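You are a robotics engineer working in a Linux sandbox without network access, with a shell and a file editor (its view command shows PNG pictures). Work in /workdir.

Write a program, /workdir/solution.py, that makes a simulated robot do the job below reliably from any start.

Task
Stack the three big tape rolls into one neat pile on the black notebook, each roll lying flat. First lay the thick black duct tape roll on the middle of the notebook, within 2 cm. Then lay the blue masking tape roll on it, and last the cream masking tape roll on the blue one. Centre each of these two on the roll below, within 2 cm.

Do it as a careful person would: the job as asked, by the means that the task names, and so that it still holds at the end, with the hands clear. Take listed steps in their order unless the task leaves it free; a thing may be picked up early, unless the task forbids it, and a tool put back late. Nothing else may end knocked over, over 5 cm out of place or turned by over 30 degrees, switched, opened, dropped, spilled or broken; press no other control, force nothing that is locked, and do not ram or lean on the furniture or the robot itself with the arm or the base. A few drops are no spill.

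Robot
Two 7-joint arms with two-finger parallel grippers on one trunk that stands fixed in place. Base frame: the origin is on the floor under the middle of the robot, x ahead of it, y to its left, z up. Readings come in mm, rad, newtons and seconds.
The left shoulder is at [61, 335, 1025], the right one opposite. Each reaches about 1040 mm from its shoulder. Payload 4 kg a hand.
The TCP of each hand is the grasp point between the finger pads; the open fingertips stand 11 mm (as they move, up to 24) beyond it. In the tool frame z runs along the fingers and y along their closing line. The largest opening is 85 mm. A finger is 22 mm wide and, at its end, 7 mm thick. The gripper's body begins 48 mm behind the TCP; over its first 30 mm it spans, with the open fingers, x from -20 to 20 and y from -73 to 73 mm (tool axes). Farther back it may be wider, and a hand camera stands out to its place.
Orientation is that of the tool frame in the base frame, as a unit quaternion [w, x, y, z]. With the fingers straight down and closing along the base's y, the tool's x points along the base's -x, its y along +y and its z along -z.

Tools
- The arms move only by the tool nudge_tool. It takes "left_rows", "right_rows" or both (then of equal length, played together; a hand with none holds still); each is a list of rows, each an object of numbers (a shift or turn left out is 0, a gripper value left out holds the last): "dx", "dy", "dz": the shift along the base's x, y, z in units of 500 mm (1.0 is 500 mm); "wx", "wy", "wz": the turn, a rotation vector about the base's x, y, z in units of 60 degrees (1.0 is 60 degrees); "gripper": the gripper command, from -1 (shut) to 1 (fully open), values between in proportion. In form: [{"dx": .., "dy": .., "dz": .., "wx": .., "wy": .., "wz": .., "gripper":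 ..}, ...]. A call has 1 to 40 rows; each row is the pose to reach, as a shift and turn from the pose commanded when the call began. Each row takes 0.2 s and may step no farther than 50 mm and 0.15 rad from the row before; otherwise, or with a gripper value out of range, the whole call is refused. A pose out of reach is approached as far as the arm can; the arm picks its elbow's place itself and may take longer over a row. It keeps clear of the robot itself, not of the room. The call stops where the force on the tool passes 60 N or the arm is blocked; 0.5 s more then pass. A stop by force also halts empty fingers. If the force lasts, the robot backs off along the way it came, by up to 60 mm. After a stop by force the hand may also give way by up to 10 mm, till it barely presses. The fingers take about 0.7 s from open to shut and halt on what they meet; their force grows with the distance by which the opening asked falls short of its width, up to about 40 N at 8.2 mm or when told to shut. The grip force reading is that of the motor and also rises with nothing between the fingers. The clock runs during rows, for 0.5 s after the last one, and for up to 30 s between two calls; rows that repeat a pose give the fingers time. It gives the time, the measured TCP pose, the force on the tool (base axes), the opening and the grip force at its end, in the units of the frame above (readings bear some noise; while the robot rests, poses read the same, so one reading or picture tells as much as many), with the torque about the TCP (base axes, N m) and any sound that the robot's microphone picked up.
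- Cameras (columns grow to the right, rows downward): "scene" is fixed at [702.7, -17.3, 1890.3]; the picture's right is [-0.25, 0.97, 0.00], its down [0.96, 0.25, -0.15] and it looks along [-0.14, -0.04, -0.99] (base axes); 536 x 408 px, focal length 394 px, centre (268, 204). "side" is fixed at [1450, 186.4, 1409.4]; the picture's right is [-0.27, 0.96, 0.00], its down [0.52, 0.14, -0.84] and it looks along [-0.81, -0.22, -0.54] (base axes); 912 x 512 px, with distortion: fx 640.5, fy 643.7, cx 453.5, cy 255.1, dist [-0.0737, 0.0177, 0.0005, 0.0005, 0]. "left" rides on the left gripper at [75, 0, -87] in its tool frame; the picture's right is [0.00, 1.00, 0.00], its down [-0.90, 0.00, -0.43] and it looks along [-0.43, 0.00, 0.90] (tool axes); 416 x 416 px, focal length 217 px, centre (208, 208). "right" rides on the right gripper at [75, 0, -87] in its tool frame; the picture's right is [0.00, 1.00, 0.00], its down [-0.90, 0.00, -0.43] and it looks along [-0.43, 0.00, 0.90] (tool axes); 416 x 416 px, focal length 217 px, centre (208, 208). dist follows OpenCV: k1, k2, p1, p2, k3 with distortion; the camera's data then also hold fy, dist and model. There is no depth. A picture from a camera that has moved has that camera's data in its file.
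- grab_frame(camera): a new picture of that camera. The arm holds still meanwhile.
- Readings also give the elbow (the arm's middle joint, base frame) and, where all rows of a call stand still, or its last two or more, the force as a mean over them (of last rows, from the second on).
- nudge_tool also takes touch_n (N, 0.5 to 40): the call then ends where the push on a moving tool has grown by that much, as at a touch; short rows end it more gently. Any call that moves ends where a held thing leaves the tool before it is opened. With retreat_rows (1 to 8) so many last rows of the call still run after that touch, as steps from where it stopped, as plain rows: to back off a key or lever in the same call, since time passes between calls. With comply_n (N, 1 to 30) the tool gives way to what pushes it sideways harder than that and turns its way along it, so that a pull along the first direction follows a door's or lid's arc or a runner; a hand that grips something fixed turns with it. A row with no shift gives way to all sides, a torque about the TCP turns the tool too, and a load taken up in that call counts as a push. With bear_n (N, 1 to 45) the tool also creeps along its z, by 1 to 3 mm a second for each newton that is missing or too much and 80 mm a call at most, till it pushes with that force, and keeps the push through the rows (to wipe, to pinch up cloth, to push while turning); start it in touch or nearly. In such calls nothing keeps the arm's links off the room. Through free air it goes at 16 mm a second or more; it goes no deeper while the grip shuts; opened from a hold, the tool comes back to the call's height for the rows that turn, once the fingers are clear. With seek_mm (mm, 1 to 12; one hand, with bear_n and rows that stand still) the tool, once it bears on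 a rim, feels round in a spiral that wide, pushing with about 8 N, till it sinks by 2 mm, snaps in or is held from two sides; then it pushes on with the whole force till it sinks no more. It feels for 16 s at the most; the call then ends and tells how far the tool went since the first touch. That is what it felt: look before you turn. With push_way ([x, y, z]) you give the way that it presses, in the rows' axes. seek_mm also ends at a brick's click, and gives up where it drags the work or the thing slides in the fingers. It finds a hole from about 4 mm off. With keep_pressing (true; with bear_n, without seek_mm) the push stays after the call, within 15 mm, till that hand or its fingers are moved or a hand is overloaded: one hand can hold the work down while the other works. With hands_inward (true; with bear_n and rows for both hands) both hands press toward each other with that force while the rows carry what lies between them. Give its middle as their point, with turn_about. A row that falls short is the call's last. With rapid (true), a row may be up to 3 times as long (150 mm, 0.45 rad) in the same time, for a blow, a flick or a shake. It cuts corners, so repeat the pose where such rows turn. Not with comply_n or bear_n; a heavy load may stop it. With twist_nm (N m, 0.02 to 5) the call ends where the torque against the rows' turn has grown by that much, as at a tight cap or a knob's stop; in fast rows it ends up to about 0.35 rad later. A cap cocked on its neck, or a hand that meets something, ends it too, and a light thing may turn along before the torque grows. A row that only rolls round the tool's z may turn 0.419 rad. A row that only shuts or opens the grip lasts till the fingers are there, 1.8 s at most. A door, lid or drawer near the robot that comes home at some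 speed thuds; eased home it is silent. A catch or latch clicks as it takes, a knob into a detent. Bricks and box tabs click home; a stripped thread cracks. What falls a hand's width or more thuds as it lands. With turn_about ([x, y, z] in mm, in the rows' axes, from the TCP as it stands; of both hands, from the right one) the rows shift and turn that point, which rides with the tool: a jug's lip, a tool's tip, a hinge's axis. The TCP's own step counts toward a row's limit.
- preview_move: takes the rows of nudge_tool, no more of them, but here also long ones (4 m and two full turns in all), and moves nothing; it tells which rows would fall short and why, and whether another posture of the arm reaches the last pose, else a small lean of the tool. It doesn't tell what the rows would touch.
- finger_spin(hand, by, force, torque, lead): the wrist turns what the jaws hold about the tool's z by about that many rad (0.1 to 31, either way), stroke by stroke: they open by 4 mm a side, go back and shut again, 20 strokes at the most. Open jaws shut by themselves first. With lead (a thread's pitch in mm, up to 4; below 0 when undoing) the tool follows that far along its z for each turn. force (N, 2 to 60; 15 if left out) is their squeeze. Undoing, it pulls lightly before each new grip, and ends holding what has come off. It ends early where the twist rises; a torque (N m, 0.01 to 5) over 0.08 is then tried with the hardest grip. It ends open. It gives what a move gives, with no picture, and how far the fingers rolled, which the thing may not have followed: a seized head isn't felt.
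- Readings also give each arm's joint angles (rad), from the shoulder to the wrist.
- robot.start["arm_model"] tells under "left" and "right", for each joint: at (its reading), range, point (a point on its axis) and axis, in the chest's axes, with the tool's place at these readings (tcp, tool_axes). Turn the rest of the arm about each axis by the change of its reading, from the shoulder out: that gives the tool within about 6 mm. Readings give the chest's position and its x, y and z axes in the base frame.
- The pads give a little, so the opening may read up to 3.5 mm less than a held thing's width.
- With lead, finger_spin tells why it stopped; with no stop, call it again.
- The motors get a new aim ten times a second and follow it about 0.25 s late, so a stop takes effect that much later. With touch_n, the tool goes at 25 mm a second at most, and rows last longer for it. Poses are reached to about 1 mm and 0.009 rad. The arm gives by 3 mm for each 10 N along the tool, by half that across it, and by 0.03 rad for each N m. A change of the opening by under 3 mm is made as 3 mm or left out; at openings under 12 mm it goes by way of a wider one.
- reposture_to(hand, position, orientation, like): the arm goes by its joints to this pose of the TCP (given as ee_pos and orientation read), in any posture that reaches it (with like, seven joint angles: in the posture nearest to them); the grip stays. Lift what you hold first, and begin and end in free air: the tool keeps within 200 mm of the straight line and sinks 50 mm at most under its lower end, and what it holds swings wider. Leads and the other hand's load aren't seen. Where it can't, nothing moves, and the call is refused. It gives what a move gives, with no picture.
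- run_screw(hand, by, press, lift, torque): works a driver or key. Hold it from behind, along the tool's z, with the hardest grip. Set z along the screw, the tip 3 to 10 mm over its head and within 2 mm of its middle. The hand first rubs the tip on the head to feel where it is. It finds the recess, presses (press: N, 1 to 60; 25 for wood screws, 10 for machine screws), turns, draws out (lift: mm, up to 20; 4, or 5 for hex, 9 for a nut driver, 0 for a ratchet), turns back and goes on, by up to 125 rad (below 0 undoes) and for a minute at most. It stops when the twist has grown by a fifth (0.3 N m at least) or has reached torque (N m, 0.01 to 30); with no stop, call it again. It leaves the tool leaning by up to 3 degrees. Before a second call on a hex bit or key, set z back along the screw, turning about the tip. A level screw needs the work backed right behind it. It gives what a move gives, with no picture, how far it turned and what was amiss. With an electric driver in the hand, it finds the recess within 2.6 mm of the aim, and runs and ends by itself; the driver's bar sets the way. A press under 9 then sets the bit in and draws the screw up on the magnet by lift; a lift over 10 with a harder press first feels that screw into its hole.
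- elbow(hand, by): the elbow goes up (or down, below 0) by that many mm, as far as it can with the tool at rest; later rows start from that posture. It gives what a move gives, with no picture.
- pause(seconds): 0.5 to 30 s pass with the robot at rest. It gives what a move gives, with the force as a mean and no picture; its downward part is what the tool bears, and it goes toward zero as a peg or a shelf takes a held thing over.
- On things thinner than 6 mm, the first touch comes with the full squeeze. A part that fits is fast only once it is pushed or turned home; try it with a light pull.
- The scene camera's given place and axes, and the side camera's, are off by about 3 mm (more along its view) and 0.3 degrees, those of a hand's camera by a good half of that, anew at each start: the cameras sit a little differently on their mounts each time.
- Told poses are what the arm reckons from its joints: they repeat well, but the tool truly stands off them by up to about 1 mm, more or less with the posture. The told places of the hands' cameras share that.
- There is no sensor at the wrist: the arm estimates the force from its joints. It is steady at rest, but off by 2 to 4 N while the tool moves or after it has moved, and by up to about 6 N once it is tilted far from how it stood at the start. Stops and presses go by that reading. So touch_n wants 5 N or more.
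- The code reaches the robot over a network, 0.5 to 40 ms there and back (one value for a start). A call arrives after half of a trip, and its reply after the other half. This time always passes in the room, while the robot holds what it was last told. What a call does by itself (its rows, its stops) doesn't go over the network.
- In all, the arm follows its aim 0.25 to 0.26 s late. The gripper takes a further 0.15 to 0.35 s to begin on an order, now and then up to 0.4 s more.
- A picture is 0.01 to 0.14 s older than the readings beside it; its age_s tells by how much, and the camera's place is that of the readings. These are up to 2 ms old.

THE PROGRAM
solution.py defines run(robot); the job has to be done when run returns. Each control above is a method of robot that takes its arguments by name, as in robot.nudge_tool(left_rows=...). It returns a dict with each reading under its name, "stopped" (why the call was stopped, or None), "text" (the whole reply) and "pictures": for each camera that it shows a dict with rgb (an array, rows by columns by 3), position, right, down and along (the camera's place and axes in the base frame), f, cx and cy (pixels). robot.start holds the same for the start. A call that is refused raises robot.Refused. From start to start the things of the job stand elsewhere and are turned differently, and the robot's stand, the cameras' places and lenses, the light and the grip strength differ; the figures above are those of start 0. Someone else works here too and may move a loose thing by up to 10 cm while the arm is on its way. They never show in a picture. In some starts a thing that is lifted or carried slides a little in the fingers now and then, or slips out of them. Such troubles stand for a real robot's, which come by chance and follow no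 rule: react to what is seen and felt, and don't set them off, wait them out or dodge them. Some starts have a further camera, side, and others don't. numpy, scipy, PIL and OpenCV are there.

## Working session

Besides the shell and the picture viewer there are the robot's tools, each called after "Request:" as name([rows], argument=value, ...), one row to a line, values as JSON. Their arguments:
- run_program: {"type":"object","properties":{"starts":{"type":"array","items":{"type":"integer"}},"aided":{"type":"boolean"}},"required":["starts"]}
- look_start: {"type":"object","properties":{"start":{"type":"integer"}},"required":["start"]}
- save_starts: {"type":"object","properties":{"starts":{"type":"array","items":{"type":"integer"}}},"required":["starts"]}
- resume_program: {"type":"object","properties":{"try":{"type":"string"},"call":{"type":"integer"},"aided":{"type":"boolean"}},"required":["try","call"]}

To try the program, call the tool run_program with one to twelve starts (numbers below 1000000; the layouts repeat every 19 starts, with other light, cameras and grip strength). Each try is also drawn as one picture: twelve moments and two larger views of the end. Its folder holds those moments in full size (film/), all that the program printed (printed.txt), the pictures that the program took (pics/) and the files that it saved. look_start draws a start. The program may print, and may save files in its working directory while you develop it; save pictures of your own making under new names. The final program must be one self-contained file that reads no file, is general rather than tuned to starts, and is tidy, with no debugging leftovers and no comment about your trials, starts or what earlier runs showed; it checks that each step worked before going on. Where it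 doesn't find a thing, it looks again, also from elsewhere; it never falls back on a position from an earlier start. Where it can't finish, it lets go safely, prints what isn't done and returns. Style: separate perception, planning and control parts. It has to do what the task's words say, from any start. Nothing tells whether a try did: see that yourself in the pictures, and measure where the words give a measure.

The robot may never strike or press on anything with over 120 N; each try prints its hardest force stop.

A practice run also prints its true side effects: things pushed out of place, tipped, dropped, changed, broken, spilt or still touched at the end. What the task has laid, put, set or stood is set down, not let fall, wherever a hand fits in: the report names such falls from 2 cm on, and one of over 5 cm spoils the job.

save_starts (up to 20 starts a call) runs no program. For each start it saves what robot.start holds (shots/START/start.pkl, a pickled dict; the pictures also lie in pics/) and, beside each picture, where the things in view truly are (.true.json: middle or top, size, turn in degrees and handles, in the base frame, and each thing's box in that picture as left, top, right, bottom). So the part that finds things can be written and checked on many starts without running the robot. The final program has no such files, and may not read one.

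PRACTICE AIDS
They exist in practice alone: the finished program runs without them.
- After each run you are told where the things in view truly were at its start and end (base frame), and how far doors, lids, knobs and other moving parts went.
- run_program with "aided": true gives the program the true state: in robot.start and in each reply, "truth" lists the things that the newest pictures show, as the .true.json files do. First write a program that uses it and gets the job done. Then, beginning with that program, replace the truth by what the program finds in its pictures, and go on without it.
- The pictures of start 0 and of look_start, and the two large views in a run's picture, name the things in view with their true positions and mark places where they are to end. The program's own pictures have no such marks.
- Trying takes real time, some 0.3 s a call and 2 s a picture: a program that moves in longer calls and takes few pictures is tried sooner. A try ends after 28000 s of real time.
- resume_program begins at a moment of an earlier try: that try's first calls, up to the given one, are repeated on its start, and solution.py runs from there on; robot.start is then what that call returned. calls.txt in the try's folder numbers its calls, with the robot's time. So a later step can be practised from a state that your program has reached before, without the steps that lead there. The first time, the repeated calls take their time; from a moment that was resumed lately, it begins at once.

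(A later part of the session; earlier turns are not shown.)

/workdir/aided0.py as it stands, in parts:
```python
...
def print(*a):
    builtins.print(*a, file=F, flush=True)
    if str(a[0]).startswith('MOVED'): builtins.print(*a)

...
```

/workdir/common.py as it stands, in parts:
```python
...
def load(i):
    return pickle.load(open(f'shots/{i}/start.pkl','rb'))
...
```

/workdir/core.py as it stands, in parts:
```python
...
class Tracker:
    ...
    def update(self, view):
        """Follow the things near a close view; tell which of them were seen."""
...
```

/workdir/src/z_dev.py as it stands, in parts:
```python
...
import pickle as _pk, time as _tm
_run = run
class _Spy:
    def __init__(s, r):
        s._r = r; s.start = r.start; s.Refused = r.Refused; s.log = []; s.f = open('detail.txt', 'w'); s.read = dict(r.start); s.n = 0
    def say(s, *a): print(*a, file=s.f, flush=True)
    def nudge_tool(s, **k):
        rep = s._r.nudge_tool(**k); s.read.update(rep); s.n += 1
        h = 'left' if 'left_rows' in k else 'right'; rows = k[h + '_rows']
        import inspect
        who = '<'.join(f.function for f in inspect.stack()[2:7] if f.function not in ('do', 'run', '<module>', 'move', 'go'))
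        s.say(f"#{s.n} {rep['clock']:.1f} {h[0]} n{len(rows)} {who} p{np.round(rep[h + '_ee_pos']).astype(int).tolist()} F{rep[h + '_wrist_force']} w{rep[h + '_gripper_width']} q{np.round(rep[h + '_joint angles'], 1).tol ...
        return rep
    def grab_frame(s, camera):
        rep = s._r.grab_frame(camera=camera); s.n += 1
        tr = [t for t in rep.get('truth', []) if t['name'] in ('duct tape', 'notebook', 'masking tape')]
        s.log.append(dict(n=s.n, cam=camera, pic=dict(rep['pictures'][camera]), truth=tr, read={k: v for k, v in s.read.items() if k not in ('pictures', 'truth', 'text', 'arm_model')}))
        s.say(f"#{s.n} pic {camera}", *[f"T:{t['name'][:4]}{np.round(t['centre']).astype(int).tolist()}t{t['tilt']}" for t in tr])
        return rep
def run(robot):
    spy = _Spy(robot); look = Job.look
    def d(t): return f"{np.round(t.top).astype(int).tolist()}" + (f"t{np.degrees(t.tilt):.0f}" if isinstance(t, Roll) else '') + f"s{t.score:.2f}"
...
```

Request:
run_program(starts=[5,6,8,9,10,12,13,14,17,18,19,20], aided=true)

```text
start 5: the program ran to its end; ended at 123 s after 79 calls; force stops 0; side effects: none; picture: runs/007_start5/film.png
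truly, at the start (base frame, mm): duct tape middle [796.0, -395.0, 734.0], turned 86.0 degrees; notebook middle [732.0, -31.0, 716.0], turned -149.0 degrees; masking tape middle [647.0, 170.0, 722.0], turned -90.0 degrees; masking tape middle [664.0, 519.0, 722.0], turned 139.0 degrees
truly, at the end (base frame, mm): duct tape middle [730.0, -32.0, 747.0], turned 125.0 degrees; notebook middle [732.0, -31.0, 716.0], turned -149.0 degrees; masking tape middle [732.0, -31.0, 783.0], turned -100.0 degrees; masking tape middle [734.0, -31.0, 808.0], turned 83.0 degrees; duster middle [372.0, 568.0, 621.0], its own corners [[241.0, 685.0, 621.0], [253.0, 446.0, 622.0], [495.0, 456.0, 621.0], [483.0, 695.0, 623.0]], 100% lying open
truly, parts that move: test button slides from 0 (shut) to 2 (open) mm: -0 at the start, -0 to -0 on the way, -0 at the end; low c piano key turns from 0 (shut) to 4 (open) degrees: -0 at the start, -0 to -0 on the way, -0 at the end; ctrl key slides from 0 (shut) to 2 (open) mm: -0 at the start, -0 to -0 on the way, -0 at the end; fn key slides from 0 (shut) to 2 (open) mm: -0 at the start, -0 to -0 on the way, -0 at the end; low d piano key turns from 0 (shut) to 4 (open) degrees: -0 at the start, -0 to -0 on the way, -0 at the end; low c sharp piano key turns from 0 (shut) to 4 (open) degrees: -0 at the start, -0 to -0 on the way, -0 at the end; shift key slides from 0 (shut) to 2 (open) mm: -0 at the start, -0 to -0 on the way, -0 at the end; alt key slides from 0 (shut) to 2 (open) mm: -0 at the start, -0 to -0 on the way, -0 at the end
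Trying again: the cream masking tape lies otherwise than planned.
The three rolls are piled on the notebook.

start 6: the program ran to its end; ended at 125 s after 73 calls; force stops 0; side effects: none; picture: runs/007_start6/film.png
truly, at the start (base frame, mm): duct tape middle [797.0, -394.0, 734.0], turned 45.0 degrees; notebook middle [711.0, 40.0, 716.0], turned -136.0 degrees; masking tape middle [689.0, 265.0, 722.0], turned -41.0 degrees; masking tape middle [713.0, 493.0, 722.0], turned -167.0 degrees; felt cleaning block middle [886.0, -200.0, 726.0], turned -78.0 degrees
truly, at the end (base frame, mm): duct tape middle [708.0, 39.0, 747.0], turned 90.0 degrees; notebook middle [711.0, 40.0, 716.0], turned -136.0 degrees; masking tape middle [708.0, 38.0, 783.0], turned -68.0 degrees; masking tape middle [708.0, 38.0, 808.0], turned 145.0 degrees; duster middle [422.0, 618.0, 621.0], its own corners [[291.0, 735.0, 621.0], [303.0, 496.0, 622.0], [545.0, 506.0, 621.0], [533.0, 745.0, 623.0]], 100% lying open
truly, parts that move: test button slides from 0 (shut) to 2 (open) mm: -0 at the start, -0 to -0 on the way, -0 at the end; low c piano key turns from 0 (shut) to 4 (open) degrees: -0 at the start, -0 to -0 on the way, -0 at the end; low d piano key turns from 0 (shut) to 4 (open) degrees: -0 at the start, -0 to -0 on the way, -0 at the end; low c sharp piano key turns from 0 (shut) to 4 (open) degrees: -0 at the start, -0 to -0 on the way, -0 at the end; ctrl key slides from 0 (shut) to 2 (open) mm: -0 at the start, -0 to -0 on the way, -0 at the end; low e piano key turns from 0 (shut) to 4 (open) degrees: -0 at the start, -0 to -0 on the way, -0 at the end; fn key slides from 0 (shut) to 2 (open) mm: -0 at the start, -0 to -0 on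 the way, -0 at the end; low d sharp piano key turns from 0 (shut) to 4 (open) degrees: -0 at the start, -0 to -0 on the way, -0 at the end
The three rolls are piled on the notebook.

start 8: the program ran to its end; ended at 119 s after 73 calls; force stops 0; side effects: none; picture: runs/007_start8/film.png
truly, at the start (base frame, mm): duct tape middle [605.0, -552.0, 734.0], turned -16.0 degrees; notebook middle [658.0, -191.0, 716.0], turned 178.0 degrees; masking tape middle [589.0, 103.0, 722.0], turned 97.0 degrees; masking tape middle [756.0, 208.0, 722.0], turned -84.0 degrees
truly, at the end (base frame, mm): duct tape middle [655.0, -191.0, 747.0], turned 21.0 degrees; notebook middle [658.0, -191.0, 716.0], turned 178.0 degrees; masking tape middle [653.0, -192.0, 783.0], turned 81.0 degrees; masking tape middle [654.0, -190.0, 808.0], turned -123.0 degrees; duster middle [322.0, 518.0, 621.0], its own corners [[191.0, 635.0, 621.0], [203.0, 396.0, 622.0], [445.0, 406.0, 621.0], [433.0, 645.0, 623.0]], 100% lying open
truly, parts that move: test button slides from 0 (shut) to 2 (open) mm: -0 at the start, -0 to -0 on the way, -0 at the end; low c piano key turns from 0 (shut) to 4 (open) degrees: -0 at the start, -0 to -0 on the way, -0 at the end; low d piano key turns from 0 (shut) to 4 (open) degrees: -0 at the start, -0 to -0 on the way, -0 at the end; low c sharp piano key turns from 0 (shut) to 4 (open) degrees: -0 at the start, -0 to -0 on the way, -0 at the end; low e piano key turns from 0 (shut) to 4 (open) degrees: -0 at the start, -0 to -0 on the way, -0 at the end; low d sharp piano key turns from 0 (shut) to 4 (open) degrees: -0 at the start, -0 to -0 on the way, -0 at the end; low f piano key turns from 0 (shut) to 4 (open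) degrees: -0 at the start, -0 to -0 on the way, -0 at the end; ctrl key slides from 0 (shut) to 2 (open) mm: -0 at the start, -0 to -0 on the way, -0 at the end
The three rolls are piled on the notebook.

start 9: the program ran to its end; ended at 120 s after 72 calls; force stops 0; side effects: none; picture: runs/007_start9/film.png
truly, at the start (base frame, mm): duct tape middle [596.0, -565.0, 734.0], turned -48.0 degrees; notebook middle [643.0, -97.0, 716.0], turned 177.0 degrees; masking tape middle [606.0, 118.0, 722.0], turned 171.0 degrees; masking tape middle [636.0, 455.0, 722.0], turned 143.0 degrees; plain spare plug middle [862.0, 101.0, 714.0], turned -87.0 degrees; plain spare plug middle [857.0, 223.0, 714.0], turned -96.0 degrees
truly, at the end (base frame, mm): duct tape middle [639.0, -97.0, 747.0], turned -4.0 degrees; notebook middle [643.0, -97.0, 716.0], turned 177.0 degrees; masking tape middle [639.0, -98.0, 783.0], turned 145.0 degrees; masking tape middle [640.0, -97.0, 808.0], turned 87.0 degrees; duster middle [322.0, 518.0, 621.0], its own corners [[191.0, 635.0, 621.0], [203.0, 396.0, 622.0], [445.0, 406.0, 621.0], [433.0, 645.0, 623.0]], 100% lying open
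truly, parts that move: test button slides from 0 (shut) to 2 (open) mm: -0 at the start, -0 to -0 on the way, -0 at the end; low c piano key turns from 0 (shut) to 4 (open) degrees: -0 at the start, -0 to -0 on the way, -0 at the end; low d piano key turns from 0 (shut) to 4 (open) degrees: -0 at the start, -0 to -0 on the way, -0 at the end; low c sharp piano key turns from 0 (shut) to 4 (open) degrees: -0 at the start, -0 to -0 on the way, -0 at the end; low e piano key turns from 0 (shut) to 4 (open) degrees: -0 at the start, -0 to -0 on the way, -0 at the end; low d sharp piano key turns from 0 (shut) to 4 (open) degrees: -0 at the start, -0 to -0 on the way, -0 at the end; low f piano key turns from 0 (shut) to 4 (open) degrees: -0 at the start, -0 to -0 on the way, -0 at the end; low g piano key turns from 0 (shut) to 4 (open) degrees: -0 at the start, -0 to -0 on the way, -0 at the end
The three rolls are piled on the notebook.

start 10: the program ran to its end; ended at 121 s after 78 calls; force stops 0; side effects: none; picture: runs/007_start10/film.png
truly, at the start (base frame, mm): duct tape middle [632.0, -350.0, 734.0], turned -15.0 degrees; notebook middle [683.0, -106.0, 716.0], turned 41.0 degrees; masking tape middle [681.0, 276.0, 722.0], turned 64.0 degrees; masking tape middle [709.0, 445.0, 722.0], turned -16.0 degrees; felt cleaning block middle [910.0, -167.0, 726.0], turned -78.0 degrees; test button middle [932.0, -32.0, 746.0], slid to -0.0 (shut 0.0, open 2.0)
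truly, at the end (base frame, mm): duct tape middle [687.0, -104.0, 747.0], turned 18.0 degrees; notebook middle [683.0, -106.0, 716.0], turned 41.0 degrees; masking tape middle [688.0, -105.0, 783.0], turned 23.0 degrees; masking tape middle [687.0, -105.0, 808.0], turned -57.0 degrees; duster middle [372.0, 618.0, 621.0], its own corners [[241.0, 735.0, 621.0], [253.0, 496.0, 622.0], [495.0, 506.0, 621.0], [483.0, 745.0, 623.0]], 100% lying open
truly, parts that move: test button slides from 0 (shut) to 2 (open) mm: -0 at the start, -0 to -0 on the way, -0 at the end; low c piano key turns from 0 (shut) to 4 (open) degrees: -0 at the start, -0 to -0 on the way, -0 at the end; low d piano key turns from 0 (shut) to 4 (open) degrees: -0 at the start, -0 to -0 on the way, -0 at the end; ctrl key slides from 0 (shut) to 2 (open) mm: -0 at the start, -0 to -0 on the way, -0 at the end; low c sharp piano key turns from 0 (shut) to 4 (open) degrees: -0 at the start, -0 to -0 on the way, -0 at the end; fn key slides from 0 (shut) to 2 (open) mm: -0 at the start, -0 to -0 on the way, -0 at the end; low e piano key turns from 0 (shut) to 4 (open) degrees: -0 at the start, -0 to -0 on the way, -0 at the end; low d sharp piano key turns from 0 (shut) to 4 (open) degrees: -0 at the start, -0 to -0 on the way, -0 at the end
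Trying again: the duct tape lies otherwise than planned.
The three rolls are piled on the notebook.

start 12: the program ran to its end; ended at 120 s after 79 calls; force stops 0; side effects: none; picture: runs/007_start12/film.png
truly, at the start (base frame, mm): duct tape middle [697.0, -491.0, 734.0], turned -62.0 degrees; notebook middle [744.0, -121.0, 716.0], turned -86.0 degrees; masking tape middle [691.0, 93.0, 722.0], turned 104.0 degrees; masking tape middle [744.0, 316.0, 722.0], turned -110.0 degrees
truly, at the end (base frame, mm): duct tape middle [745.0, -123.0, 747.0], turned -21.0 degrees; notebook middle [744.0, -121.0, 716.0], turned -86.0 degrees; masking tape middle [745.0, -122.0, 783.0], turned 84.0 degrees; masking tape middle [746.0, -122.0, 808.0], turned -149.0 degrees; duster middle [422.0, 518.0, 621.0], its own corners [[291.0, 635.0, 621.0], [303.0, 396.0, 622.0], [545.0, 406.0, 621.0], [533.0, 645.0, 623.0]], 100% lying open
truly, parts that move: test button slides from 0 (shut) to 2 (open) mm: -0 at the start, -0 to -0 on the way, -0 at the end; low c piano key turns from 0 (shut) to 4 (open) degrees: -0 at the start, -0 to -0 on the way, -0 at the end; low d piano key turns from 0 (shut) to 4 (open) degrees: -0 at the start, -0 to -0 on the way, -0 at the end; low c sharp piano key turns from 0 (shut) to 4 (open) degrees: -0 at the start, -0 to -0 on the way, -0 at the end; low e piano key turns from 0 (shut) to 4 (open) degrees: -0 at the start, -0 to -0 on the way, -0 at the end; ctrl key slides from 0 (shut) to 2 (open) mm: -0 at the start, -0 to -0 on the way, -0 at the end; low d sharp piano key turns from 0 (shut) to 4 (open) degrees: -0 at the start, -0 to -0 on the way, -0 at the end; low f piano key turns from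 0 (shut) to 4 (open) degrees: -0 at the start, -0 to -0 on the way, -0 at the end
Trying again: the cream masking tape lies otherwise than planned.
The three rolls are piled on the notebook.

start 13: the program ran to its end; ended at 115 s after 72 calls; force stops 0; side effects: none; picture: runs/007_start13/film.png
truly, at the start (base frame, mm): duct tape middle [676.0, -377.0, 734.0], turned 2.0 degrees; notebook middle [674.0, -64.0, 716.0], turned 38.0 degrees; masking tape middle [635.0, 296.0, 722.0], turned 143.0 degrees; masking tape middle [717.0, 559.0, 722.0], turned 102.0 degrees
truly, at the end (base frame, mm): duct tape middle [677.0, -62.0, 747.0], turned 39.0 degrees; notebook middle [674.0, -64.0, 716.0], turned 38.0 degrees; masking tape middle [676.0, -61.0, 783.0], turned 104.0 degrees; masking tape middle [675.0, -61.0, 808.0], turned 40.0 degrees; duster middle [372.0, 568.0, 621.0], its own corners [[241.0, 685.0, 621.0], [253.0, 446.0, 622.0], [495.0, 456.0, 621.0], [483.0, 695.0, 623.0]], 100% lying open
truly, parts that move: test button slides from 0 (shut) to 2 (open) mm: -0 at the start, -0 to -0 on the way, -0 at the end; low c piano key turns from 0 (shut) to 4 (open) degrees: -0 at the start, -0 to -0 on the way, -0 at the end; low d piano key turns from 0 (shut) to 4 (open) degrees: -0 at the start, -0 to -0 on the way, -0 at the end; ctrl key slides from 0 (shut) to 2 (open) mm: -0 at the start, -0 to -0 on the way, -0 at the end; low c sharp piano key turns from 0 (shut) to 4 (open) degrees: -0 at the start, -0 to -0 on the way, -0 at the end; fn key slides from 0 (shut) to 2 (open) mm: -0 at the start, -0 to -0 on the way, -0 at the end; shift key slides from 0 (shut) to 2 (open) mm: -0 at the start, -0 to -0 on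 the way, -0 at the end; alt key slides from 0 (shut) to 2 (open) mm: -0 at the start, -0 to -0 on the way, -0 at the end
The three rolls are piled on the notebook.

start 14: the program ran to its end; ended at 116 s after 71 calls; force stops 0; side effects: none; picture: runs/007_start14/film.png
truly, at the start (base frame, mm): duct tape middle [633.0, -232.0, 734.0], turned -43.0 degrees; notebook middle [654.0, 19.0, 716.0], turned 159.0 degrees; masking tape middle [620.0, 220.0, 722.0], turned -90.0 degrees; masking tape middle [721.0, 478.0, 722.0], turned 80.0 degrees; felt cleaning block middle [840.0, -200.0, 726.0], turned -78.0 degrees; test button middle [862.0, -65.0, 746.0], slid to -0.0 (shut 0.0, open 2.0); cord tester middle [880.0, -65.0, 726.0], turned -90.0 degrees
truly, at the end (base frame, mm): duct tape middle [652.0, 19.0, 747.0], turned -7.0 degrees; notebook middle [654.0, 19.0, 716.0], turned 159.0 degrees; masking tape middle [651.0, 19.0, 783.0], turned -118.0 degrees; masking tape middle [651.0, 20.0, 808.0], turned 29.0 degrees; duster middle [372.0, 618.0, 621.0], its own corners [[241.0, 735.0, 621.0], [253.0, 496.0, 622.0], [495.0, 506.0, 621.0], [483.0, 745.0, 623.0]], 100% lying open
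truly, parts that move: test button slides from 0 (shut) to 2 (open) mm: -0 at the start, -0 to -0 on the way, -0 at the end; low c piano key turns from 0 (shut) to 4 (open) degrees: -0 at the start, -0 to -0 on the way, -0 at the end; low d piano key turns from 0 (shut) to 4 (open) degrees: -0 at the start, -0 to -0 on the way, -0 at the end
The three rolls are piled on the notebook.

start 17: the program ran to its end; ended at 127 s after 82 calls; force stops 0; side effects: none; picture: runs/007_start17/film.png
truly, at the start (base frame, mm): duct tape middle [709.0, -435.0, 734.0], turned 125.0 degrees; notebook middle [699.0, -112.0, 716.0], turned 7.0 degrees; masking tape middle [749.0, 141.0, 722.0], turned 26.0 degrees; masking tape middle [791.0, 363.0, 722.0], turned -73.0 degrees; plain spare plug middle [862.0, 151.0, 714.0], turned -87.0 degrees; plain spare plug middle [857.0, 273.0, 714.0], turned -96.0 degrees; plain spare plug middle [879.0, 8.0, 714.0], turned -82.0 degrees; banded spare plug middle [889.0, 218.0, 714.0], turned -80.0 degrees
truly, at the end (base frame, mm): duct tape middle [703.0, -113.0, 747.0], turned 176.0 degrees; notebook middle [699.0, -112.0, 716.0], turned 7.0 degrees; masking tape middle [703.0, -114.0, 783.0], turned -3.0 degrees; masking tape middle [704.0, -115.0, 808.0], turned -77.0 degrees; duster middle [322.0, 568.0, 621.0], its own corners [[191.0, 685.0, 621.0], [203.0, 446.0, 622.0], [445.0, 456.0, 621.0], [433.0, 695.0, 623.0]], 100% lying open
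truly, parts that move: test button slides from 0 (shut) to 2 (open) mm: -0 at the start, -0 to -0 on the way, -0 at the end; low c piano key turns from 0 (shut) to 4 (open) degrees: -0 at the start, -0 to -0 on the way, -0 at the end; low d piano key turns from 0 (shut) to 4 (open) degrees: -0 at the start, -0 to -0 on the way, -0 at the end; ctrl key slides from 0 (shut) to 2 (open) mm: -0 at the start, -0 to -0 on the way, -0 at the end; low c sharp piano key turns from 0 (shut) to 4 (open) degrees: -0 at the start, -0 to -0 on the way, -0 at the end; fn key slides from 0 (shut) to 2 (open) mm: -0 at the start, -0 to -0 on the way, -0 at the end; low e piano key turns from 0 (shut) to 4 (open) degrees: -0 at the start, -0 to -0 on the way, -0 at the end; low d sharp piano key turns from 0 (shut) to 4 (open) degrees: -0 at the start, -0 to -0 on the way, -0 at the end
Trying again: the duct tape lies otherwise than planned.
Trying again: the duct tape lies otherwise than planned.
The three rolls are piled on the notebook.

start 18: the program ran to its end; ended at 129 s after 78 calls; force stops 0; side effects: none; picture: runs/007_start18/film.png
truly, at the start (base frame, mm): duct tape middle [730.0, -377.0, 734.0], turned -70.0 degrees; notebook middle [663.0, -30.0, 716.0], turned 136.0 degrees; masking tape middle [616.0, 170.0, 722.0], turned -90.0 degrees; masking tape middle [763.0, 527.0, 722.0], turned -95.0 degrees; felt cleaning block middle [836.0, -250.0, 726.0], turned -78.0 degrees; test button middle [858.0, -115.0, 746.0], slid to -0.0 (shut 0.0, open 2.0)
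truly, at the end (base frame, mm): duct tape middle [660.0, -28.0, 747.0], turned -27.0 degrees; notebook middle [663.0, -30.0, 716.0], turned 136.0 degrees; masking tape middle [660.0, -27.0, 783.0], turned -116.0 degrees; masking tape middle [660.0, -28.0, 808.0], turned -152.0 degrees; duster middle [372.0, 568.0, 621.0], its own corners [[241.0, 685.0, 621.0], [253.0, 446.0, 622.0], [495.0, 456.0, 621.0], [483.0, 695.0, 623.0]], 100% lying open
truly, parts that move: test button slides from 0 (shut) to 2 (open) mm: -0 at the start, -0 to -0 on the way, -0 at the end; ctrl key slides from 0 (shut) to 2 (open) mm: -0 at the start, -0 to -0 on the way, -0 at the end; shift key slides from 0 (shut) to 2 (open) mm: -0 at the start, -0 to -0 on the way, -0 at the end; caps key slides from 0 (shut) to 2 (open) mm: -0 at the start, -0 to -0 on the way, -0 at the end; tab key slides from 0 (shut) to 2 (open) mm: -0 at the start, -0 to -0 on the way, -0 at the end; low c piano key turns from 0 (shut) to 4 (open) degrees: -0 at the start, -0 to -0 on the way, -0 at the end
Trying again: the blue masking tape lies otherwise than planned.
The three rolls are piled on the notebook.

start 19: the program ran to its end; ended at 117 s after 72 calls; force stops 0; side effects: none; picture: runs/007_start19/film.png
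truly, at the start (base frame, mm): duct tape middle [684.0, -498.0, 734.0], turned -47.0 degrees; notebook middle [759.0, -156.0, 716.0], turned -158.0 degrees; masking tape middle [623.0, 146.0, 722.0], turned -105.0 degrees; masking tape middle [670.0, 395.0, 722.0], turned -61.0 degrees; felt cleaning block middle [910.0, -354.0, 726.0], turned -78.0 degrees; test button middle [932.0, -219.0, 746.0], slid to -0.0 (shut 0.0, open 2.0)
truly, at the end (base frame, mm): duct tape middle [756.0, -156.0, 747.0], turned -17.0 degrees; notebook middle [759.0, -156.0, 716.0], turned -158.0 degrees; masking tape middle [757.0, -158.0, 783.0], turned -151.0 degrees; masking tape middle [757.0, -157.0, 808.0], turned -103.0 degrees; duster middle [372.0, 518.0, 621.0], its own corners [[241.0, 635.0, 621.0], [253.0, 396.0, 622.0], [495.0, 406.0, 621.0], [483.0, 645.0, 623.0]], 100% lying open
truly, parts that move: test button slides from 0 (shut) to 2 (open) mm: -0 at the start, -0 to -0 on the way, -0 at the end; low c piano key turns from 0 (shut) to 4 (open) degrees: -0 at the start, -0 to -0 on the way, -0 at the end; low d piano key turns from 0 (shut) to 4 (open) degrees: -0 at the start, -0 to -0 on the way, -0 at the end; low c sharp piano key turns from 0 (shut) to 4 (open) degrees: -0 at the start, -0 to -0 on the way, -0 at the end; low e piano key turns from 0 (shut) to 4 (open) degrees: -0 at the start, -0 to -0 on the way, -0 at the end; ctrl key slides from 0 (shut) to 2 (open) mm: -0 at the start, -0 to -0 on the way, -0 at the end; low d sharp piano key turns from 0 (shut) to 4 (open) degrees: -0 at the start, -0 to -0 on the way, -0 at the end; fn key slides from 0 (shut) to 2 (open) mm: -0 at the start, -0 to -0 on the way, -0 at the end
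The three rolls are piled on the notebook.

start 20: the program ran to its end; ended at 120 s after 80 calls; force stops 0; side effects: none; picture: runs/007_start20/film.png
truly, at the start (base frame, mm): duct tape middle [590.0, -304.0, 734.0], turned 103.0 degrees; notebook middle [702.0, -48.0, 716.0], turned -116.0 degrees; masking tape middle [577.0, 169.0, 722.0], turned 28.0 degrees; masking tape middle [697.0, 328.0, 722.0], turned -84.0 degrees; felt cleaning block middle [860.0, -255.0, 726.0], turned -78.0 degrees; test button middle [882.0, -120.0, 746.0], slid to -0.0 (shut 0.0, open 2.0); cord tester middle [900.0, -120.0, 726.0], turned -90.0 degrees; low c piano key middle [876.0, -522.0, 734.0], turned to -0.0 degrees (shut 0.0, open 4.0); low d piano key middle [875.0, -545.0, 734.0], turned to -0.0 degrees (shut 0.0, open 4.0)
truly, at the end (base frame, mm): duct tape middle [701.0, -50.0, 747.0], turned 136.0 degrees; notebook middle [702.0, -48.0, 716.0], turned -116.0 degrees; masking tape middle [701.0, -51.0, 783.0], turned 17.0 degrees; masking tape middle [701.0, -50.0, 808.0], turned -114.0 degrees; duster middle [322.0, 618.0, 621.0], its own corners [[191.0, 735.0, 621.0], [203.0, 496.0, 622.0], [445.0, 506.0, 621.0], [433.0, 745.0, 623.0]], 100% lying open
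truly, parts that move: test button slides from 0 (shut) to 2 (open) mm: -0 at the start, -0 to -0 on the way, -0 at the end; low c piano key turns from 0 (shut) to 4 (open) degrees: -0 at the start, -0 to -0 on the way, -0 at the end; low d piano key turns from 0 (shut) to 4 (open) degrees: -0 at the start, -0 to -0 on the way, -0 at the end; ctrl key slides from 0 (shut) to 2 (open) mm: -0 at the start, -0 to -0 on the way, -0 at the end; low c sharp piano key turns from 0 (shut) to 4 (open) degrees: -0 at the start, -0 to -0 on the way, -0 at the end; fn key slides from 0 (shut) to 2 (open) mm: -0 at the start, -0 to -0 on the way, -0 at the end; shift key slides from 0 (shut) to 2 (open) mm: -0 at the start, -0 to -0 on the way, -0 at the end; low e piano key turns from 0 (shut) to 4 (open) degrees: -0 at the start, -0 to -0 on the way, -0 at the end
Trying again: the duct tape lies otherwise than planned.
Trying again: the duct tape lies otherwise than planned.
The three rolls are piled on the notebook.
```

```bash
cd /workdir && cat > summ.py <<'E'
import sys,re,glob,pickle,numpy as np
for d in sorted(glob.glob('runs/%s_start*'%sys.argv[1]),key=lambda s:int(s.split('start')[1])):
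    t=open(d+'/detail.txt').read()
    held=re.findall(r'HELD\[[^\]]*\]t(\d+)s([\d.]+)',t)
    nb=[float(x) for x in re.findall(r'notebook\[[^\]]*\]s([\d.]+)',t)]
    rs=[float(x) for x in re.findall(r'(?:duct|blue|cream)\[[^\]]*\]t\d+s([\d.]+)',t)]
    F=[np.linalg.norm(eval(x)) for x in re.findall(r' F(\[[^\]]*\])',t)]
    stops=re.findall(r'stopped in row \d+ \(\w+ hand\): (.{0,25})',t)
    import collections
    print(d.split('/')[1],'tilts',[int(a) for a,b in held],'hs %.2f'%min([float(b) for a,b in held] or [0]),'rs %.2f'%min(rs or [0]),'Fmax %.0f'%max(F),'side' if 'pic side' in t else '',dict(collections.Counter(s[:14] for s in stops)),t.strip().splitlines()[-1][:8])
E
python3 summ.py 007; for i in $(seq 0 19); do python3 -c "
import pickle;s=pickle.load(open('shots/$i/start.pkl','rb'));print($i,list(s['pictures']),end='; ')"; done
```

```text
007_start5 tilts [0, 1, 2, 1, 1, 11, 4, 4, 1, 1, 1, 1] hs 0.93 rs 0.88 Fmax 4  {'the force on t': 3} cpu 20.4
007_start6 tilts [1, 0, 0, 0, 0, 0, 0, 0, 1, 0, 1, 1] hs 0.95 rs 0.83 Fmax 4  {'the force on t': 3} cpu 18.3
007_start8 tilts [0, 0, 1, 1, 1, 4, 0, 2, 1, 1, 6, 5] hs 0.95 rs 0.78 Fmax 5  {'the force on t': 3} cpu 16.7
007_start9 tilts [0, 1, 0, 0, 2, 5, 0, 1, 2, 5, 3, 2] hs 0.93 rs 0.86 Fmax 4  {'the force on t': 3} cpu 19.8
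007_start10 tilts [1, 3, 1, 1, 0, 1, 1, 1, 5, 2, 1, 1] hs 0.96 rs 0.85 Fmax 5  {'the force on t': 3} cpu 17.9
007_start12 tilts [1, 0, 1, 1, 1, 1, 1, 1, 1, 1, 1, 1] hs 0.93 rs 0.88 Fmax 5  {'the force on t': 3} cpu 19.4
007_start13 tilts [0, 1, 0, 0, 1, 1, 1, 1, 1, 1, 1, 1] hs 0.93 rs 0.84 Fmax 5  {'the force on t': 3} cpu 17.4
007_start14 tilts [0, 1, 0, 0, 0, 1, 0, 0, 1, 1, 1, 1] hs 0.95 rs 0.87 Fmax 4  {'the force on t': 3} cpu 20.8
007_start17 tilts [0, 1, 1, 1, 1, 1, 1, 1, 12, 3, 0, 1] hs 0.96 rs 0.89 Fmax 5  {'the force on t': 3} cpu 20.5
007_start18 tilts [0, 0, 0, 0, 1, 4, 3, 2, 1, 3, 1, 1] hs 0.94 rs 0.84 Fmax 4  {'the force on t': 3} cpu 23.1
007_start19 tilts [1, 0, 1, 1, 1, 1, 1, 1, 1, 1, 2, 2] hs 0.96 rs 0.94 Fmax 5  {'the force on t': 3} cpu 19.0
007_start20 tilts [1, 1, 0, 1, 0, 0, 1, 0, 1, 1, 1, 1] hs 0.94 rs 0.85 Fmax 5  {'the force on t': 3} cpu 20.9
0 ['scene', 'right', 'left', 'side']; 1 ['scene', 'right', 'left', 'side']; 2 ['scene', 'right', 'left', 'side']; 3 ['scene', 'right', 'left', 'side']; 4 ['scene', 'right', 'left', 'side']; 5 ['scene', 'right', 'left', 'side']; 6 ['scene', 'right', 'left', 'side']; 7 ['scene', 'right', 'left', 'side']; 8 ['scene', 'right', 'left', 'side']; 9 ['scene', 'right', 'left', 'side']; 10 ['scene', 'right', 'left', 'side']; 11 ['scene', 'right', 'left', 'side']; 12 ['scene', 'right', 'left', 'side']; 13 ['scene', 'right', 'left', 'side']; 14 ['scene', 'right', 'left', 'side']; 15 ['scene', 'right', 'left', 'side']; 16 ['scene', 'right', 'left', 'side']; 17 ['scene', 'right', 'left', 'side']; 18 ['scene', 'right', 'left', 'side']; 19 ['scene', 'right', 'left', 'side']; 
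```

```bash
cd /workdir && python3 - <<'E'
p='src/z_dev.py'
s=open(p).read()
s=s.replace('''    def nudge_tool(s, **k):
        rep = s._r.nudge_tool(**k); s.read.update(rep); s.n += 1
        h = 'left' if 'left_rows' in k else 'right'; rows = k[h + '_rows']
        import inspect
        who = '<'.join(f.function for f in inspect.stack()[2:7] if f.function not in ('do', 'run', '<module>', 'move', 'go'))
''','''    def nudge_tool(s, **k):
        h = 'left' if 'left_rows' in k else 'right'; rows = k[h + '_rows']
        import inspect
        who = '<'.join(f.function for f in inspect.stack()[2:7] if f.function not in ('do', 'run', '<module>', 'move', 'go'))
        if FAULT == 'drop' and who.startswith('carry<carry_across') and len(rows) >= 4 and s.drops < 2 and s.rng.random() < 0.3:
            s.drops += 1
            m = int(s.rng.integers(max(1, len(rows) // 4), len(rows)))
            s._r.nudge_tool(**{h + '_rows': rows[:m]})
            s._r.nudge_tool(**{h + '_rows': [{'gripper': 0.3}] * 3})
            rep = dict(s._r.nudge_tool(**{h + '_rows': [{'gripper': -1}] * 3}), stopped='INJECTED DROP'); s.n += 2
            print('injected drop, row', m, 'of', len(rows))
        else:
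            rep = s._r.nudge_tool(**k)
        s.read.update(rep); s.n += 1
''')
s=s.replace("s.read = dict(r.start); s.n = 0","s.read = dict(r.start); s.n = 0; s.drops = 0; s.rng = np.random.default_rng(int(np.asarray(r.start['pictures']['scene']['rgb']).sum()))")
s=s.replace("_run = run\n","_run = run\nFAULT = '@FAULT@'\n")
open(p,'w').write(s)
E
cat > build.sh <<'E'
#!/bin/bash
cd /workdir
cat src/a_head.py src/b_perc.py src/c_plan.py src/d_ctl.py src/e_job.py > core.py
if [ "$1" = dev ]; then cat core.py src/z_dev.py | sed "s/@FAULT@/$2/" > solution.py; else cp core.py solution.py; fi
python3 -c "import ast;ast.parse(open('solution.py').read())"
E
./build.sh dev drop
```

```text
(no output)
```

Request:
run_program(starts=[21,22,23,24,25,26,27,28], aided=true)

```text
start 21: the program ran to its end; ended at 246 s after 145 calls; force stops 0; side effects: none; picture: runs/008_start21/film.png
truly, at the start (base frame, mm): duct tape middle [741.0, -444.0, 734.0], turned 14.0 degrees; notebook middle [599.0, -175.0, 716.0], turned 93.0 degrees; masking tape middle [622.0, 134.0, 722.0], turned -23.0 degrees; masking tape middle [747.0, 280.0, 722.0], turned 0.0 degrees; felt cleaning block middle [796.0, -250.0, 726.0], turned -78.0 degrees; test button middle [818.0, -115.0, 746.0], slid to -0.0 (shut 0.0, open 2.0); cord tester middle [836.0, -115.0, 726.0], turned -90.0 degrees
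truly, at the end (base frame, mm): duct tape middle [600.0, -173.0, 747.0], turned 127.0 degrees; notebook middle [599.0, -175.0, 716.0], turned 93.0 degrees; masking tape middle [600.0, -173.0, 783.0], turned -55.0 degrees; masking tape middle [600.0, -172.0, 808.0], turned -75.0 degrees; duster middle [322.0, 568.0, 621.0], its own corners [[191.0, 685.0, 621.0], [203.0, 446.0, 622.0], [445.0, 456.0, 621.0], [433.0, 695.0, 623.0]], 100% lying open
truly, parts that move: test button slides from 0 (shut) to 2 (open) mm: -0 at the start, -0 to -0 on the way, -0 at the end; low c piano key turns from 0 (shut) to 4 (open) degrees: -0 at the start, -0 to -0 on the way, -0 at the end; ctrl key slides from 0 (shut) to 2 (open) mm: -0 at the start, -0 to -0 on the way, -0 at the end; low d piano key turns from 0 (shut) to 4 (open) degrees: -0 at the start, -0 to -0 on the way, -0 at the end; low c sharp piano key turns from 0 (shut) to 4 (open) degrees: -0 at the start, -0 to -0 on the way, -0 at the end; fn key slides from 0 (shut) to 2 (open) mm: -0 at the start, -0 to -0 on the way, -0 at the end; shift key slides from 0 (shut) to 2 (open) mm: -0 at the start, -0 to -0 on the way, -0 at the end; low d sharp piano key turns from 0 (shut) to 4 (open) degrees: -0 at the start, -0 to -0 on the way, -0 at the end
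injected drop, row 15 of 22
Trying again: the duct tape slipped out.
injected drop, row 5 of 16
Trying again: the cream masking tape slipped out.
Trying again: the cream masking tape slipped out.
The three rolls are piled on the notebook.

start 22: the program ran to its end; ended at 169 s after 113 calls; force stops 0; side effects: none; picture: runs/008_start22/film.png
truly, at the start (base frame, mm): duct tape middle [833.0, -471.0, 734.0], turned 164.0 degrees; notebook middle [692.0, -92.0, 716.0], turned 35.0 degrees; masking tape middle [640.0, 152.0, 722.0], turned 67.0 degrees; masking tape middle [762.0, 432.0, 722.0], turned -97.0 degrees
truly, at the end (base frame, mm): duct tape middle [695.0, -90.0, 747.0], turned -136.0 degrees; notebook middle [692.0, -92.0, 716.0], turned 35.0 degrees; masking tape middle [695.0, -92.0, 783.0], turned 43.0 degrees; masking tape middle [694.0, -93.0, 808.0], turned -144.0 degrees; duster middle [372.0, 518.0, 621.0], its own corners [[241.0, 635.0, 621.0], [253.0, 396.0, 622.0], [495.0, 406.0, 621.0], [483.0, 645.0, 623.0]], 100% lying open
truly, parts that move: test button slides from 0 (shut) to 2 (open) mm: -0 at the start, -0 to -0 on the way, -0 at the end; ctrl key slides from 0 (shut) to 2 (open) mm: -0 at the start, -0 to -0 on the way, -0 at the end; low c piano key turns from 0 (shut) to 4 (open) degrees: -0 at the start, -0 to -0 on the way, -0 at the end; fn key slides from 0 (shut) to 2 (open) mm: -0 at the start, -0 to -0 on the way, -0 at the end; low d piano key turns from 0 (shut) to 4 (open) degrees: -0 at the start, -0 to -0 on the way, -0 at the end; low c sharp piano key turns from 0 (shut) to 4 (open) degrees: -0 at the start, -0 to -0 on the way, -0 at the end; shift key slides from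 0 (shut) to 2 (open) mm: -0 at the start, -0 to -0 on the way, -0 at the end; alt key slides from 0 (shut) to 2 (open) mm: -0 at the start, -0 to -0 on the way, -0 at the end
injected drop, row 6 of 7
injected drop, row 4 of 7
Trying again: the duct tape slipped out.
Trying again: the cream masking tape lies otherwise than planned.
Trying again: the cream masking tape lies otherwise than planned.
The three rolls are piled on the notebook.

start 23: the program ran to its end; ended at 152 s after 92 calls; force stops 0; side effects: none; picture: runs/008_start23/film.png
truly, at the start (base frame, mm): duct tape middle [688.0, -330.0, 734.0], turned -96.0 degrees; notebook middle [773.0, 97.0, 716.0], turned -91.0 degrees; masking tape middle [648.0, 330.0, 722.0], turned -76.0 degrees; masking tape middle [736.0, 519.0, 722.0], turned -17.0 degrees
truly, at the end (base frame, mm): duct tape middle [773.0, 95.0, 747.0], turned -47.0 degrees; notebook middle [773.0, 97.0, 716.0], turned -91.0 degrees; masking tape middle [772.0, 95.0, 783.0], turned -114.0 degrees; masking tape middle [772.0, 95.0, 808.0], turned -70.0 degrees; duster middle [372.0, 618.0, 621.0], its own corners [[241.0, 735.0, 621.0], [253.0, 496.0, 622.0], [495.0, 506.0, 621.0], [483.0, 745.0, 623.0]], 100% lying open
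truly, parts that move: test button slides from 0 (shut) to 2 (open) mm: -0 at the start, -0 to -0 on the way, -0 at the end; low c piano key turns from 0 (shut) to 4 (open) degrees: -0 at the start, -0 to -0 on the way, -0 at the end; low d piano key turns from 0 (shut) to 4 (open) degrees: -0 at the start, -0 to -0 on the way, -0 at the end; ctrl key slides from 0 (shut) to 2 (open) mm: -0 at the start, -0 to -0 on the way, -0 at the end; low c sharp piano key turns from 0 (shut) to 4 (open) degrees: -0 at the start, -0 to -0 on the way, -0 at the end; fn key slides from 0 (shut) to 2 (open) mm: -0 at the start, -0 to -0 on the way, -0 at the end; low e piano key turns from 0 (shut) to 4 (open) degrees: -0 at the start, -0 to -0 on the way, -0 at the end; low d sharp piano key turns from 0 (shut) to 4 (open) degrees: -0 at the start, -0 to -0 on the way, -0 at the end
injected drop, row 5 of 7
Trying again: the duct tape slipped out.
The three rolls are piled on the notebook.

start 24: the program ran to its end; ended at 162 s after 107 calls; force stops 0; side effects: none; picture: runs/008_start24/film.png
truly, at the start (base frame, mm): duct tape middle [796.0, -395.0, 734.0], turned 86.0 degrees; notebook middle [732.0, -31.0, 716.0], turned -149.0 degrees; masking tape middle [647.0, 170.0, 722.0], turned -90.0 degrees; masking tape middle [664.0, 519.0, 722.0], turned 139.0 degrees
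truly, at the end (base frame, mm): duct tape middle [729.0, -32.0, 747.0], turned 166.0 degrees; notebook middle [732.0, -31.0, 716.0], turned -149.0 degrees; masking tape middle [730.0, -32.0, 783.0], turned -114.0 degrees; masking tape middle [729.0, -33.0, 808.0], turned 82.0 degrees; duster middle [372.0, 568.0, 621.0], its own corners [[241.0, 685.0, 621.0], [253.0, 446.0, 622.0], [495.0, 456.0, 621.0], [483.0, 695.0, 623.0]], 100% lying open
truly, parts that move: test button slides from 0 (shut) to 2 (open) mm: -0 at the start, -0 to -0 on the way, -0 at the end; low c piano key turns from 0 (shut) to 4 (open) degrees: -0 at the start, -0 to -0 on the way, -0 at the end; ctrl key slides from 0 (shut) to 2 (open) mm: -0 at the start, -0 to -0 on the way, -0 at the end; fn key slides from 0 (shut) to 2 (open) mm: -0 at the start, -0 to -0 on the way, -0 at the end; low d piano key turns from 0 (shut) to 4 (open) degrees: -0 at the start, -0 to -0 on the way, -0 at the end; low c sharp piano key turns from 0 (shut) to 4 (open) degrees: -0 at the start, -0 to -0 on the way, -0 at the end; shift key slides from 0 (shut) to 2 (open) mm: -0 at the start, -0 to -0 on the way, -0 at the end; alt key slides from 0 (shut) to 2 (open) mm: -0 at the start, -0 to -0 on the way, -0 at the end
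injected drop, row 5 of 16
Trying again: the duct tape slipped out.
injected drop, row 2 of 7
Trying again: the duct tape slipped out.
The three rolls are piled on the notebook.

start 25: the program ran to its end; ended at 139 s after 88 calls; force stops 0; side effects: none; picture: runs/008_start25/film.png
truly, at the start (base frame, mm): duct tape middle [797.0, -394.0, 734.0], turned 45.0 degrees; notebook middle [711.0, 40.0, 716.0], turned -136.0 degrees; masking tape middle [689.0, 265.0, 722.0], turned -41.0 degrees; masking tape middle [713.0, 493.0, 722.0], turned -167.0 degrees
truly, at the end (base frame, mm): duct tape middle [708.0, 38.0, 747.0], turned 90.0 degrees; notebook middle [711.0, 40.0, 716.0], turned -136.0 degrees; masking tape middle [708.0, 37.0, 783.0], turned -69.0 degrees; masking tape middle [708.0, 36.0, 808.0], turned 140.0 degrees; duster middle [422.0, 618.0, 621.0], its own corners [[291.0, 735.0, 621.0], [303.0, 496.0, 622.0], [545.0, 506.0, 621.0], [533.0, 745.0, 623.0]], 100% lying open
truly, parts that move: test button slides from 0 (shut) to 2 (open) mm: -0 at the start, -0 to -0 on the way, -0 at the end; low c piano key turns from 0 (shut) to 4 (open) degrees: -0 at the start, -0 to -0 on the way, -0 at the end; low d piano key turns from 0 (shut) to 4 (open) degrees: -0 at the start, -0 to -0 on the way, -0 at the end; low c sharp piano key turns from 0 (shut) to 4 (open) degrees: -0 at the start, -0 to -0 on the way, -0 at the end; ctrl key slides from 0 (shut) to 2 (open) mm: -0 at the start, -0 to -0 on the way, -0 at the end; low e piano key turns from 0 (shut) to 4 (open) degrees: -0 at the start, -0 to -0 on the way, -0 at the end; fn key slides from 0 (shut) to 2 (open) mm: -0 at the start, -0 to -0 on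 the way, -0 at the end; low d sharp piano key turns from 0 (shut) to 4 (open) degrees: -0 at the start, -0 to -0 on the way, -0 at the end
Trying again: the cream masking tape slipped out.
The three rolls are piled on the notebook.

start 26: the program ran to its end; ended at 211 s after 129 calls; force stops 0; side effects: none; picture: runs/008_start26/film.png
truly, at the start (base frame, mm): duct tape middle [638.0, -423.0, 734.0], turned -123.0 degrees; notebook middle [749.0, -36.0, 716.0], turned -175.0 degrees; masking tape middle [650.0, 305.0, 722.0], turned 6.0 degrees; masking tape middle [726.0, 519.0, 722.0], turned -60.0 degrees; plain spare plug middle [907.0, 223.0, 714.0], turned -96.0 degrees
truly, at the end (base frame, mm): duct tape middle [746.0, -36.0, 747.0], turned -95.0 degrees; notebook middle [749.0, -36.0, 716.0], turned -175.0 degrees; masking tape middle [746.0, -35.0, 783.0], turned -12.0 degrees; masking tape middle [744.0, -34.0, 808.0], turned -118.0 degrees; duster middle [372.0, 518.0, 621.0], its own corners [[241.0, 635.0, 621.0], [253.0, 396.0, 622.0], [495.0, 406.0, 621.0], [483.0, 645.0, 623.0]], 100% lying open
truly, parts that move: test button slides from 0 (shut) to 2 (open) mm: -0 at the start, -0 to -0 on the way, -0 at the end; ctrl key slides from 0 (shut) to 2 (open) mm: -0 at the start, -0 to -0 on the way, -0 at the end; shift key slides from 0 (shut) to 2 (open) mm: -0 at the start, -0 to -0 on the way, -0 at the end; alt key slides from 0 (shut) to 2 (open) mm: -0 at the start, -0 to -0 on the way, -0 at the end; caps key slides from 0 (shut) to 2 (open) mm: -0 at the start, -0 to -0 on the way, -0 at the end; letter y key slides from 0 (shut) to 2 (open) mm: -0 at the start, -0 to -0 on the way, -0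 at the end; tab key slides from 0 (shut) to 2 (open) mm: -0 at the start, -0 to -0 on the way, -0 at the end
injected drop, row 4 of 7
Trying again: the blue masking tape cannot be laid on the duct tape as things are.
injected drop, row 6 of 7
Trying again: the blue masking tape lies otherwise than planned.
The three rolls are piled on the notebook.

start 27: the program ran to its end; ended at 152 s after 104 calls; force stops 0; side effects: none; picture: runs/008_start27/film.png
truly, at the start (base frame, mm): duct tape middle [605.0, -552.0, 734.0], turned -16.0 degrees; notebook middle [658.0, -191.0, 716.0], turned 178.0 degrees; masking tape middle [589.0, 103.0, 722.0], turned 97.0 degrees; masking tape middle [756.0, 208.0, 722.0], turned -84.0 degrees; felt cleaning block middle [785.0, -300.0, 726.0], turned -78.0 degrees
truly, at the end (base frame, mm): duct tape middle [654.0, -190.0, 747.0], turned 19.0 degrees; notebook middle [658.0, -191.0, 716.0], turned 178.0 degrees; masking tape middle [655.0, -190.0, 783.0], turned 52.0 degrees; masking tape middle [655.0, -189.0, 808.0], turned -119.0 degrees; duster middle [322.0, 518.0, 621.0], its own corners [[191.0, 635.0, 621.0], [203.0, 396.0, 622.0], [445.0, 406.0, 621.0], [433.0, 645.0, 623.0]], 100% lying open
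truly, parts that move: test button slides from 0 (shut) to 2 (open) mm: -0 at the start, -0 to -0 on the way, -0 at the end; low c piano key turns from 0 (shut) to 4 (open) degrees: -0 at the start, -0 to -0 on the way, -0 at the end; low d piano key turns from 0 (shut) to 4 (open) degrees: -0 at the start, -0 to -0 on the way, -0 at the end; low c sharp piano key turns from 0 (shut) to 4 (open) degrees: -0 at the start, -0 to -0 on the way, -0 at the end; low e piano key turns from 0 (shut) to 4 (open) degrees: -0 at the start, -0 to -0 on the way, -0 at the end; low d sharp piano key turns from 0 (shut) to 4 (open) degrees: -0 at the start, -0 to -0 on the way, -0 at the end; low f piano key turns from 0 (shut) to 4 (open) degrees: -0 at the start, -0 to -0 on the way, -0 at the end; ctrl key slides from 0 (shut) to 2 (open) mm: -0 at the start, -0 to -0 on the way, -0 at the end
injected drop, row 6 of 9
Trying again: the blue masking tape slipped out.
injected drop, row 1 of 7
Trying again: the blue masking tape slipped out.
The three rolls are piled on the notebook.

start 28: the program ran to its end; ended at 167 s after 108 calls; force stops 0; side effects: none; picture: runs/008_start28/film.png
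truly, at the start (base frame, mm): duct tape middle [596.0, -565.0, 734.0], turned -48.0 degrees; notebook middle [643.0, -97.0, 716.0], turned 177.0 degrees; masking tape middle [606.0, 118.0, 722.0], turned 171.0 degrees; masking tape middle [636.0, 455.0, 722.0], turned 143.0 degrees; felt cleaning block middle [808.0, -300.0, 726.0], turned -78.0 degrees
truly, at the end (base frame, mm): duct tape middle [639.0, -98.0, 747.0], turned -6.0 degrees; notebook middle [643.0, -97.0, 716.0], turned 177.0 degrees; masking tape middle [638.0, -98.0, 783.0], turned 149.0 degrees; masking tape middle [638.0, -98.0, 808.0], turned 50.0 degrees; duster middle [322.0, 518.0, 621.0], its own corners [[191.0, 635.0, 621.0], [203.0, 396.0, 622.0], [445.0, 406.0, 621.0], [433.0, 645.0, 623.0]], 100% lying open
truly, parts that move: test button slides from 0 (shut) to 2 (open) mm: -0 at the start, -0 to -0 on the way, -0 at the end; low c piano key turns from 0 (shut) to 4 (open) degrees: -0 at the start, -0 to -0 on the way, -0 at the end; low d piano key turns from 0 (shut) to 4 (open) degrees: -0 at the start, -0 to -0 on the way, -0 at the end; low c sharp piano key turns from 0 (shut) to 4 (open) degrees: -0 at the start, -0 to -0 on the way, -0 at the end; low e piano key turns from 0 (shut) to 4 (open) degrees: -0 at the start, -0 to -0 on the way, -0 at the end; low d sharp piano key turns from 0 (shut) to 4 (open) degrees: -0 at the start, -0 to -0 on the way, -0 at the end; low f piano key turns from 0 (shut) to 4 (open) degrees: -0 at the start, -0 to -0 on the way, -0 at the end; low g piano key turns from 0 (shut) to 4 (open) degrees: -0 at the start, -0 to -0 on the way, -0 at the end
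injected drop, row 5 of 15
Trying again: the duct tape slipped out.
injected drop, row 1 of 7
Trying again: the cream masking tape slipped out.
The three rolls are piled on the notebook.
```

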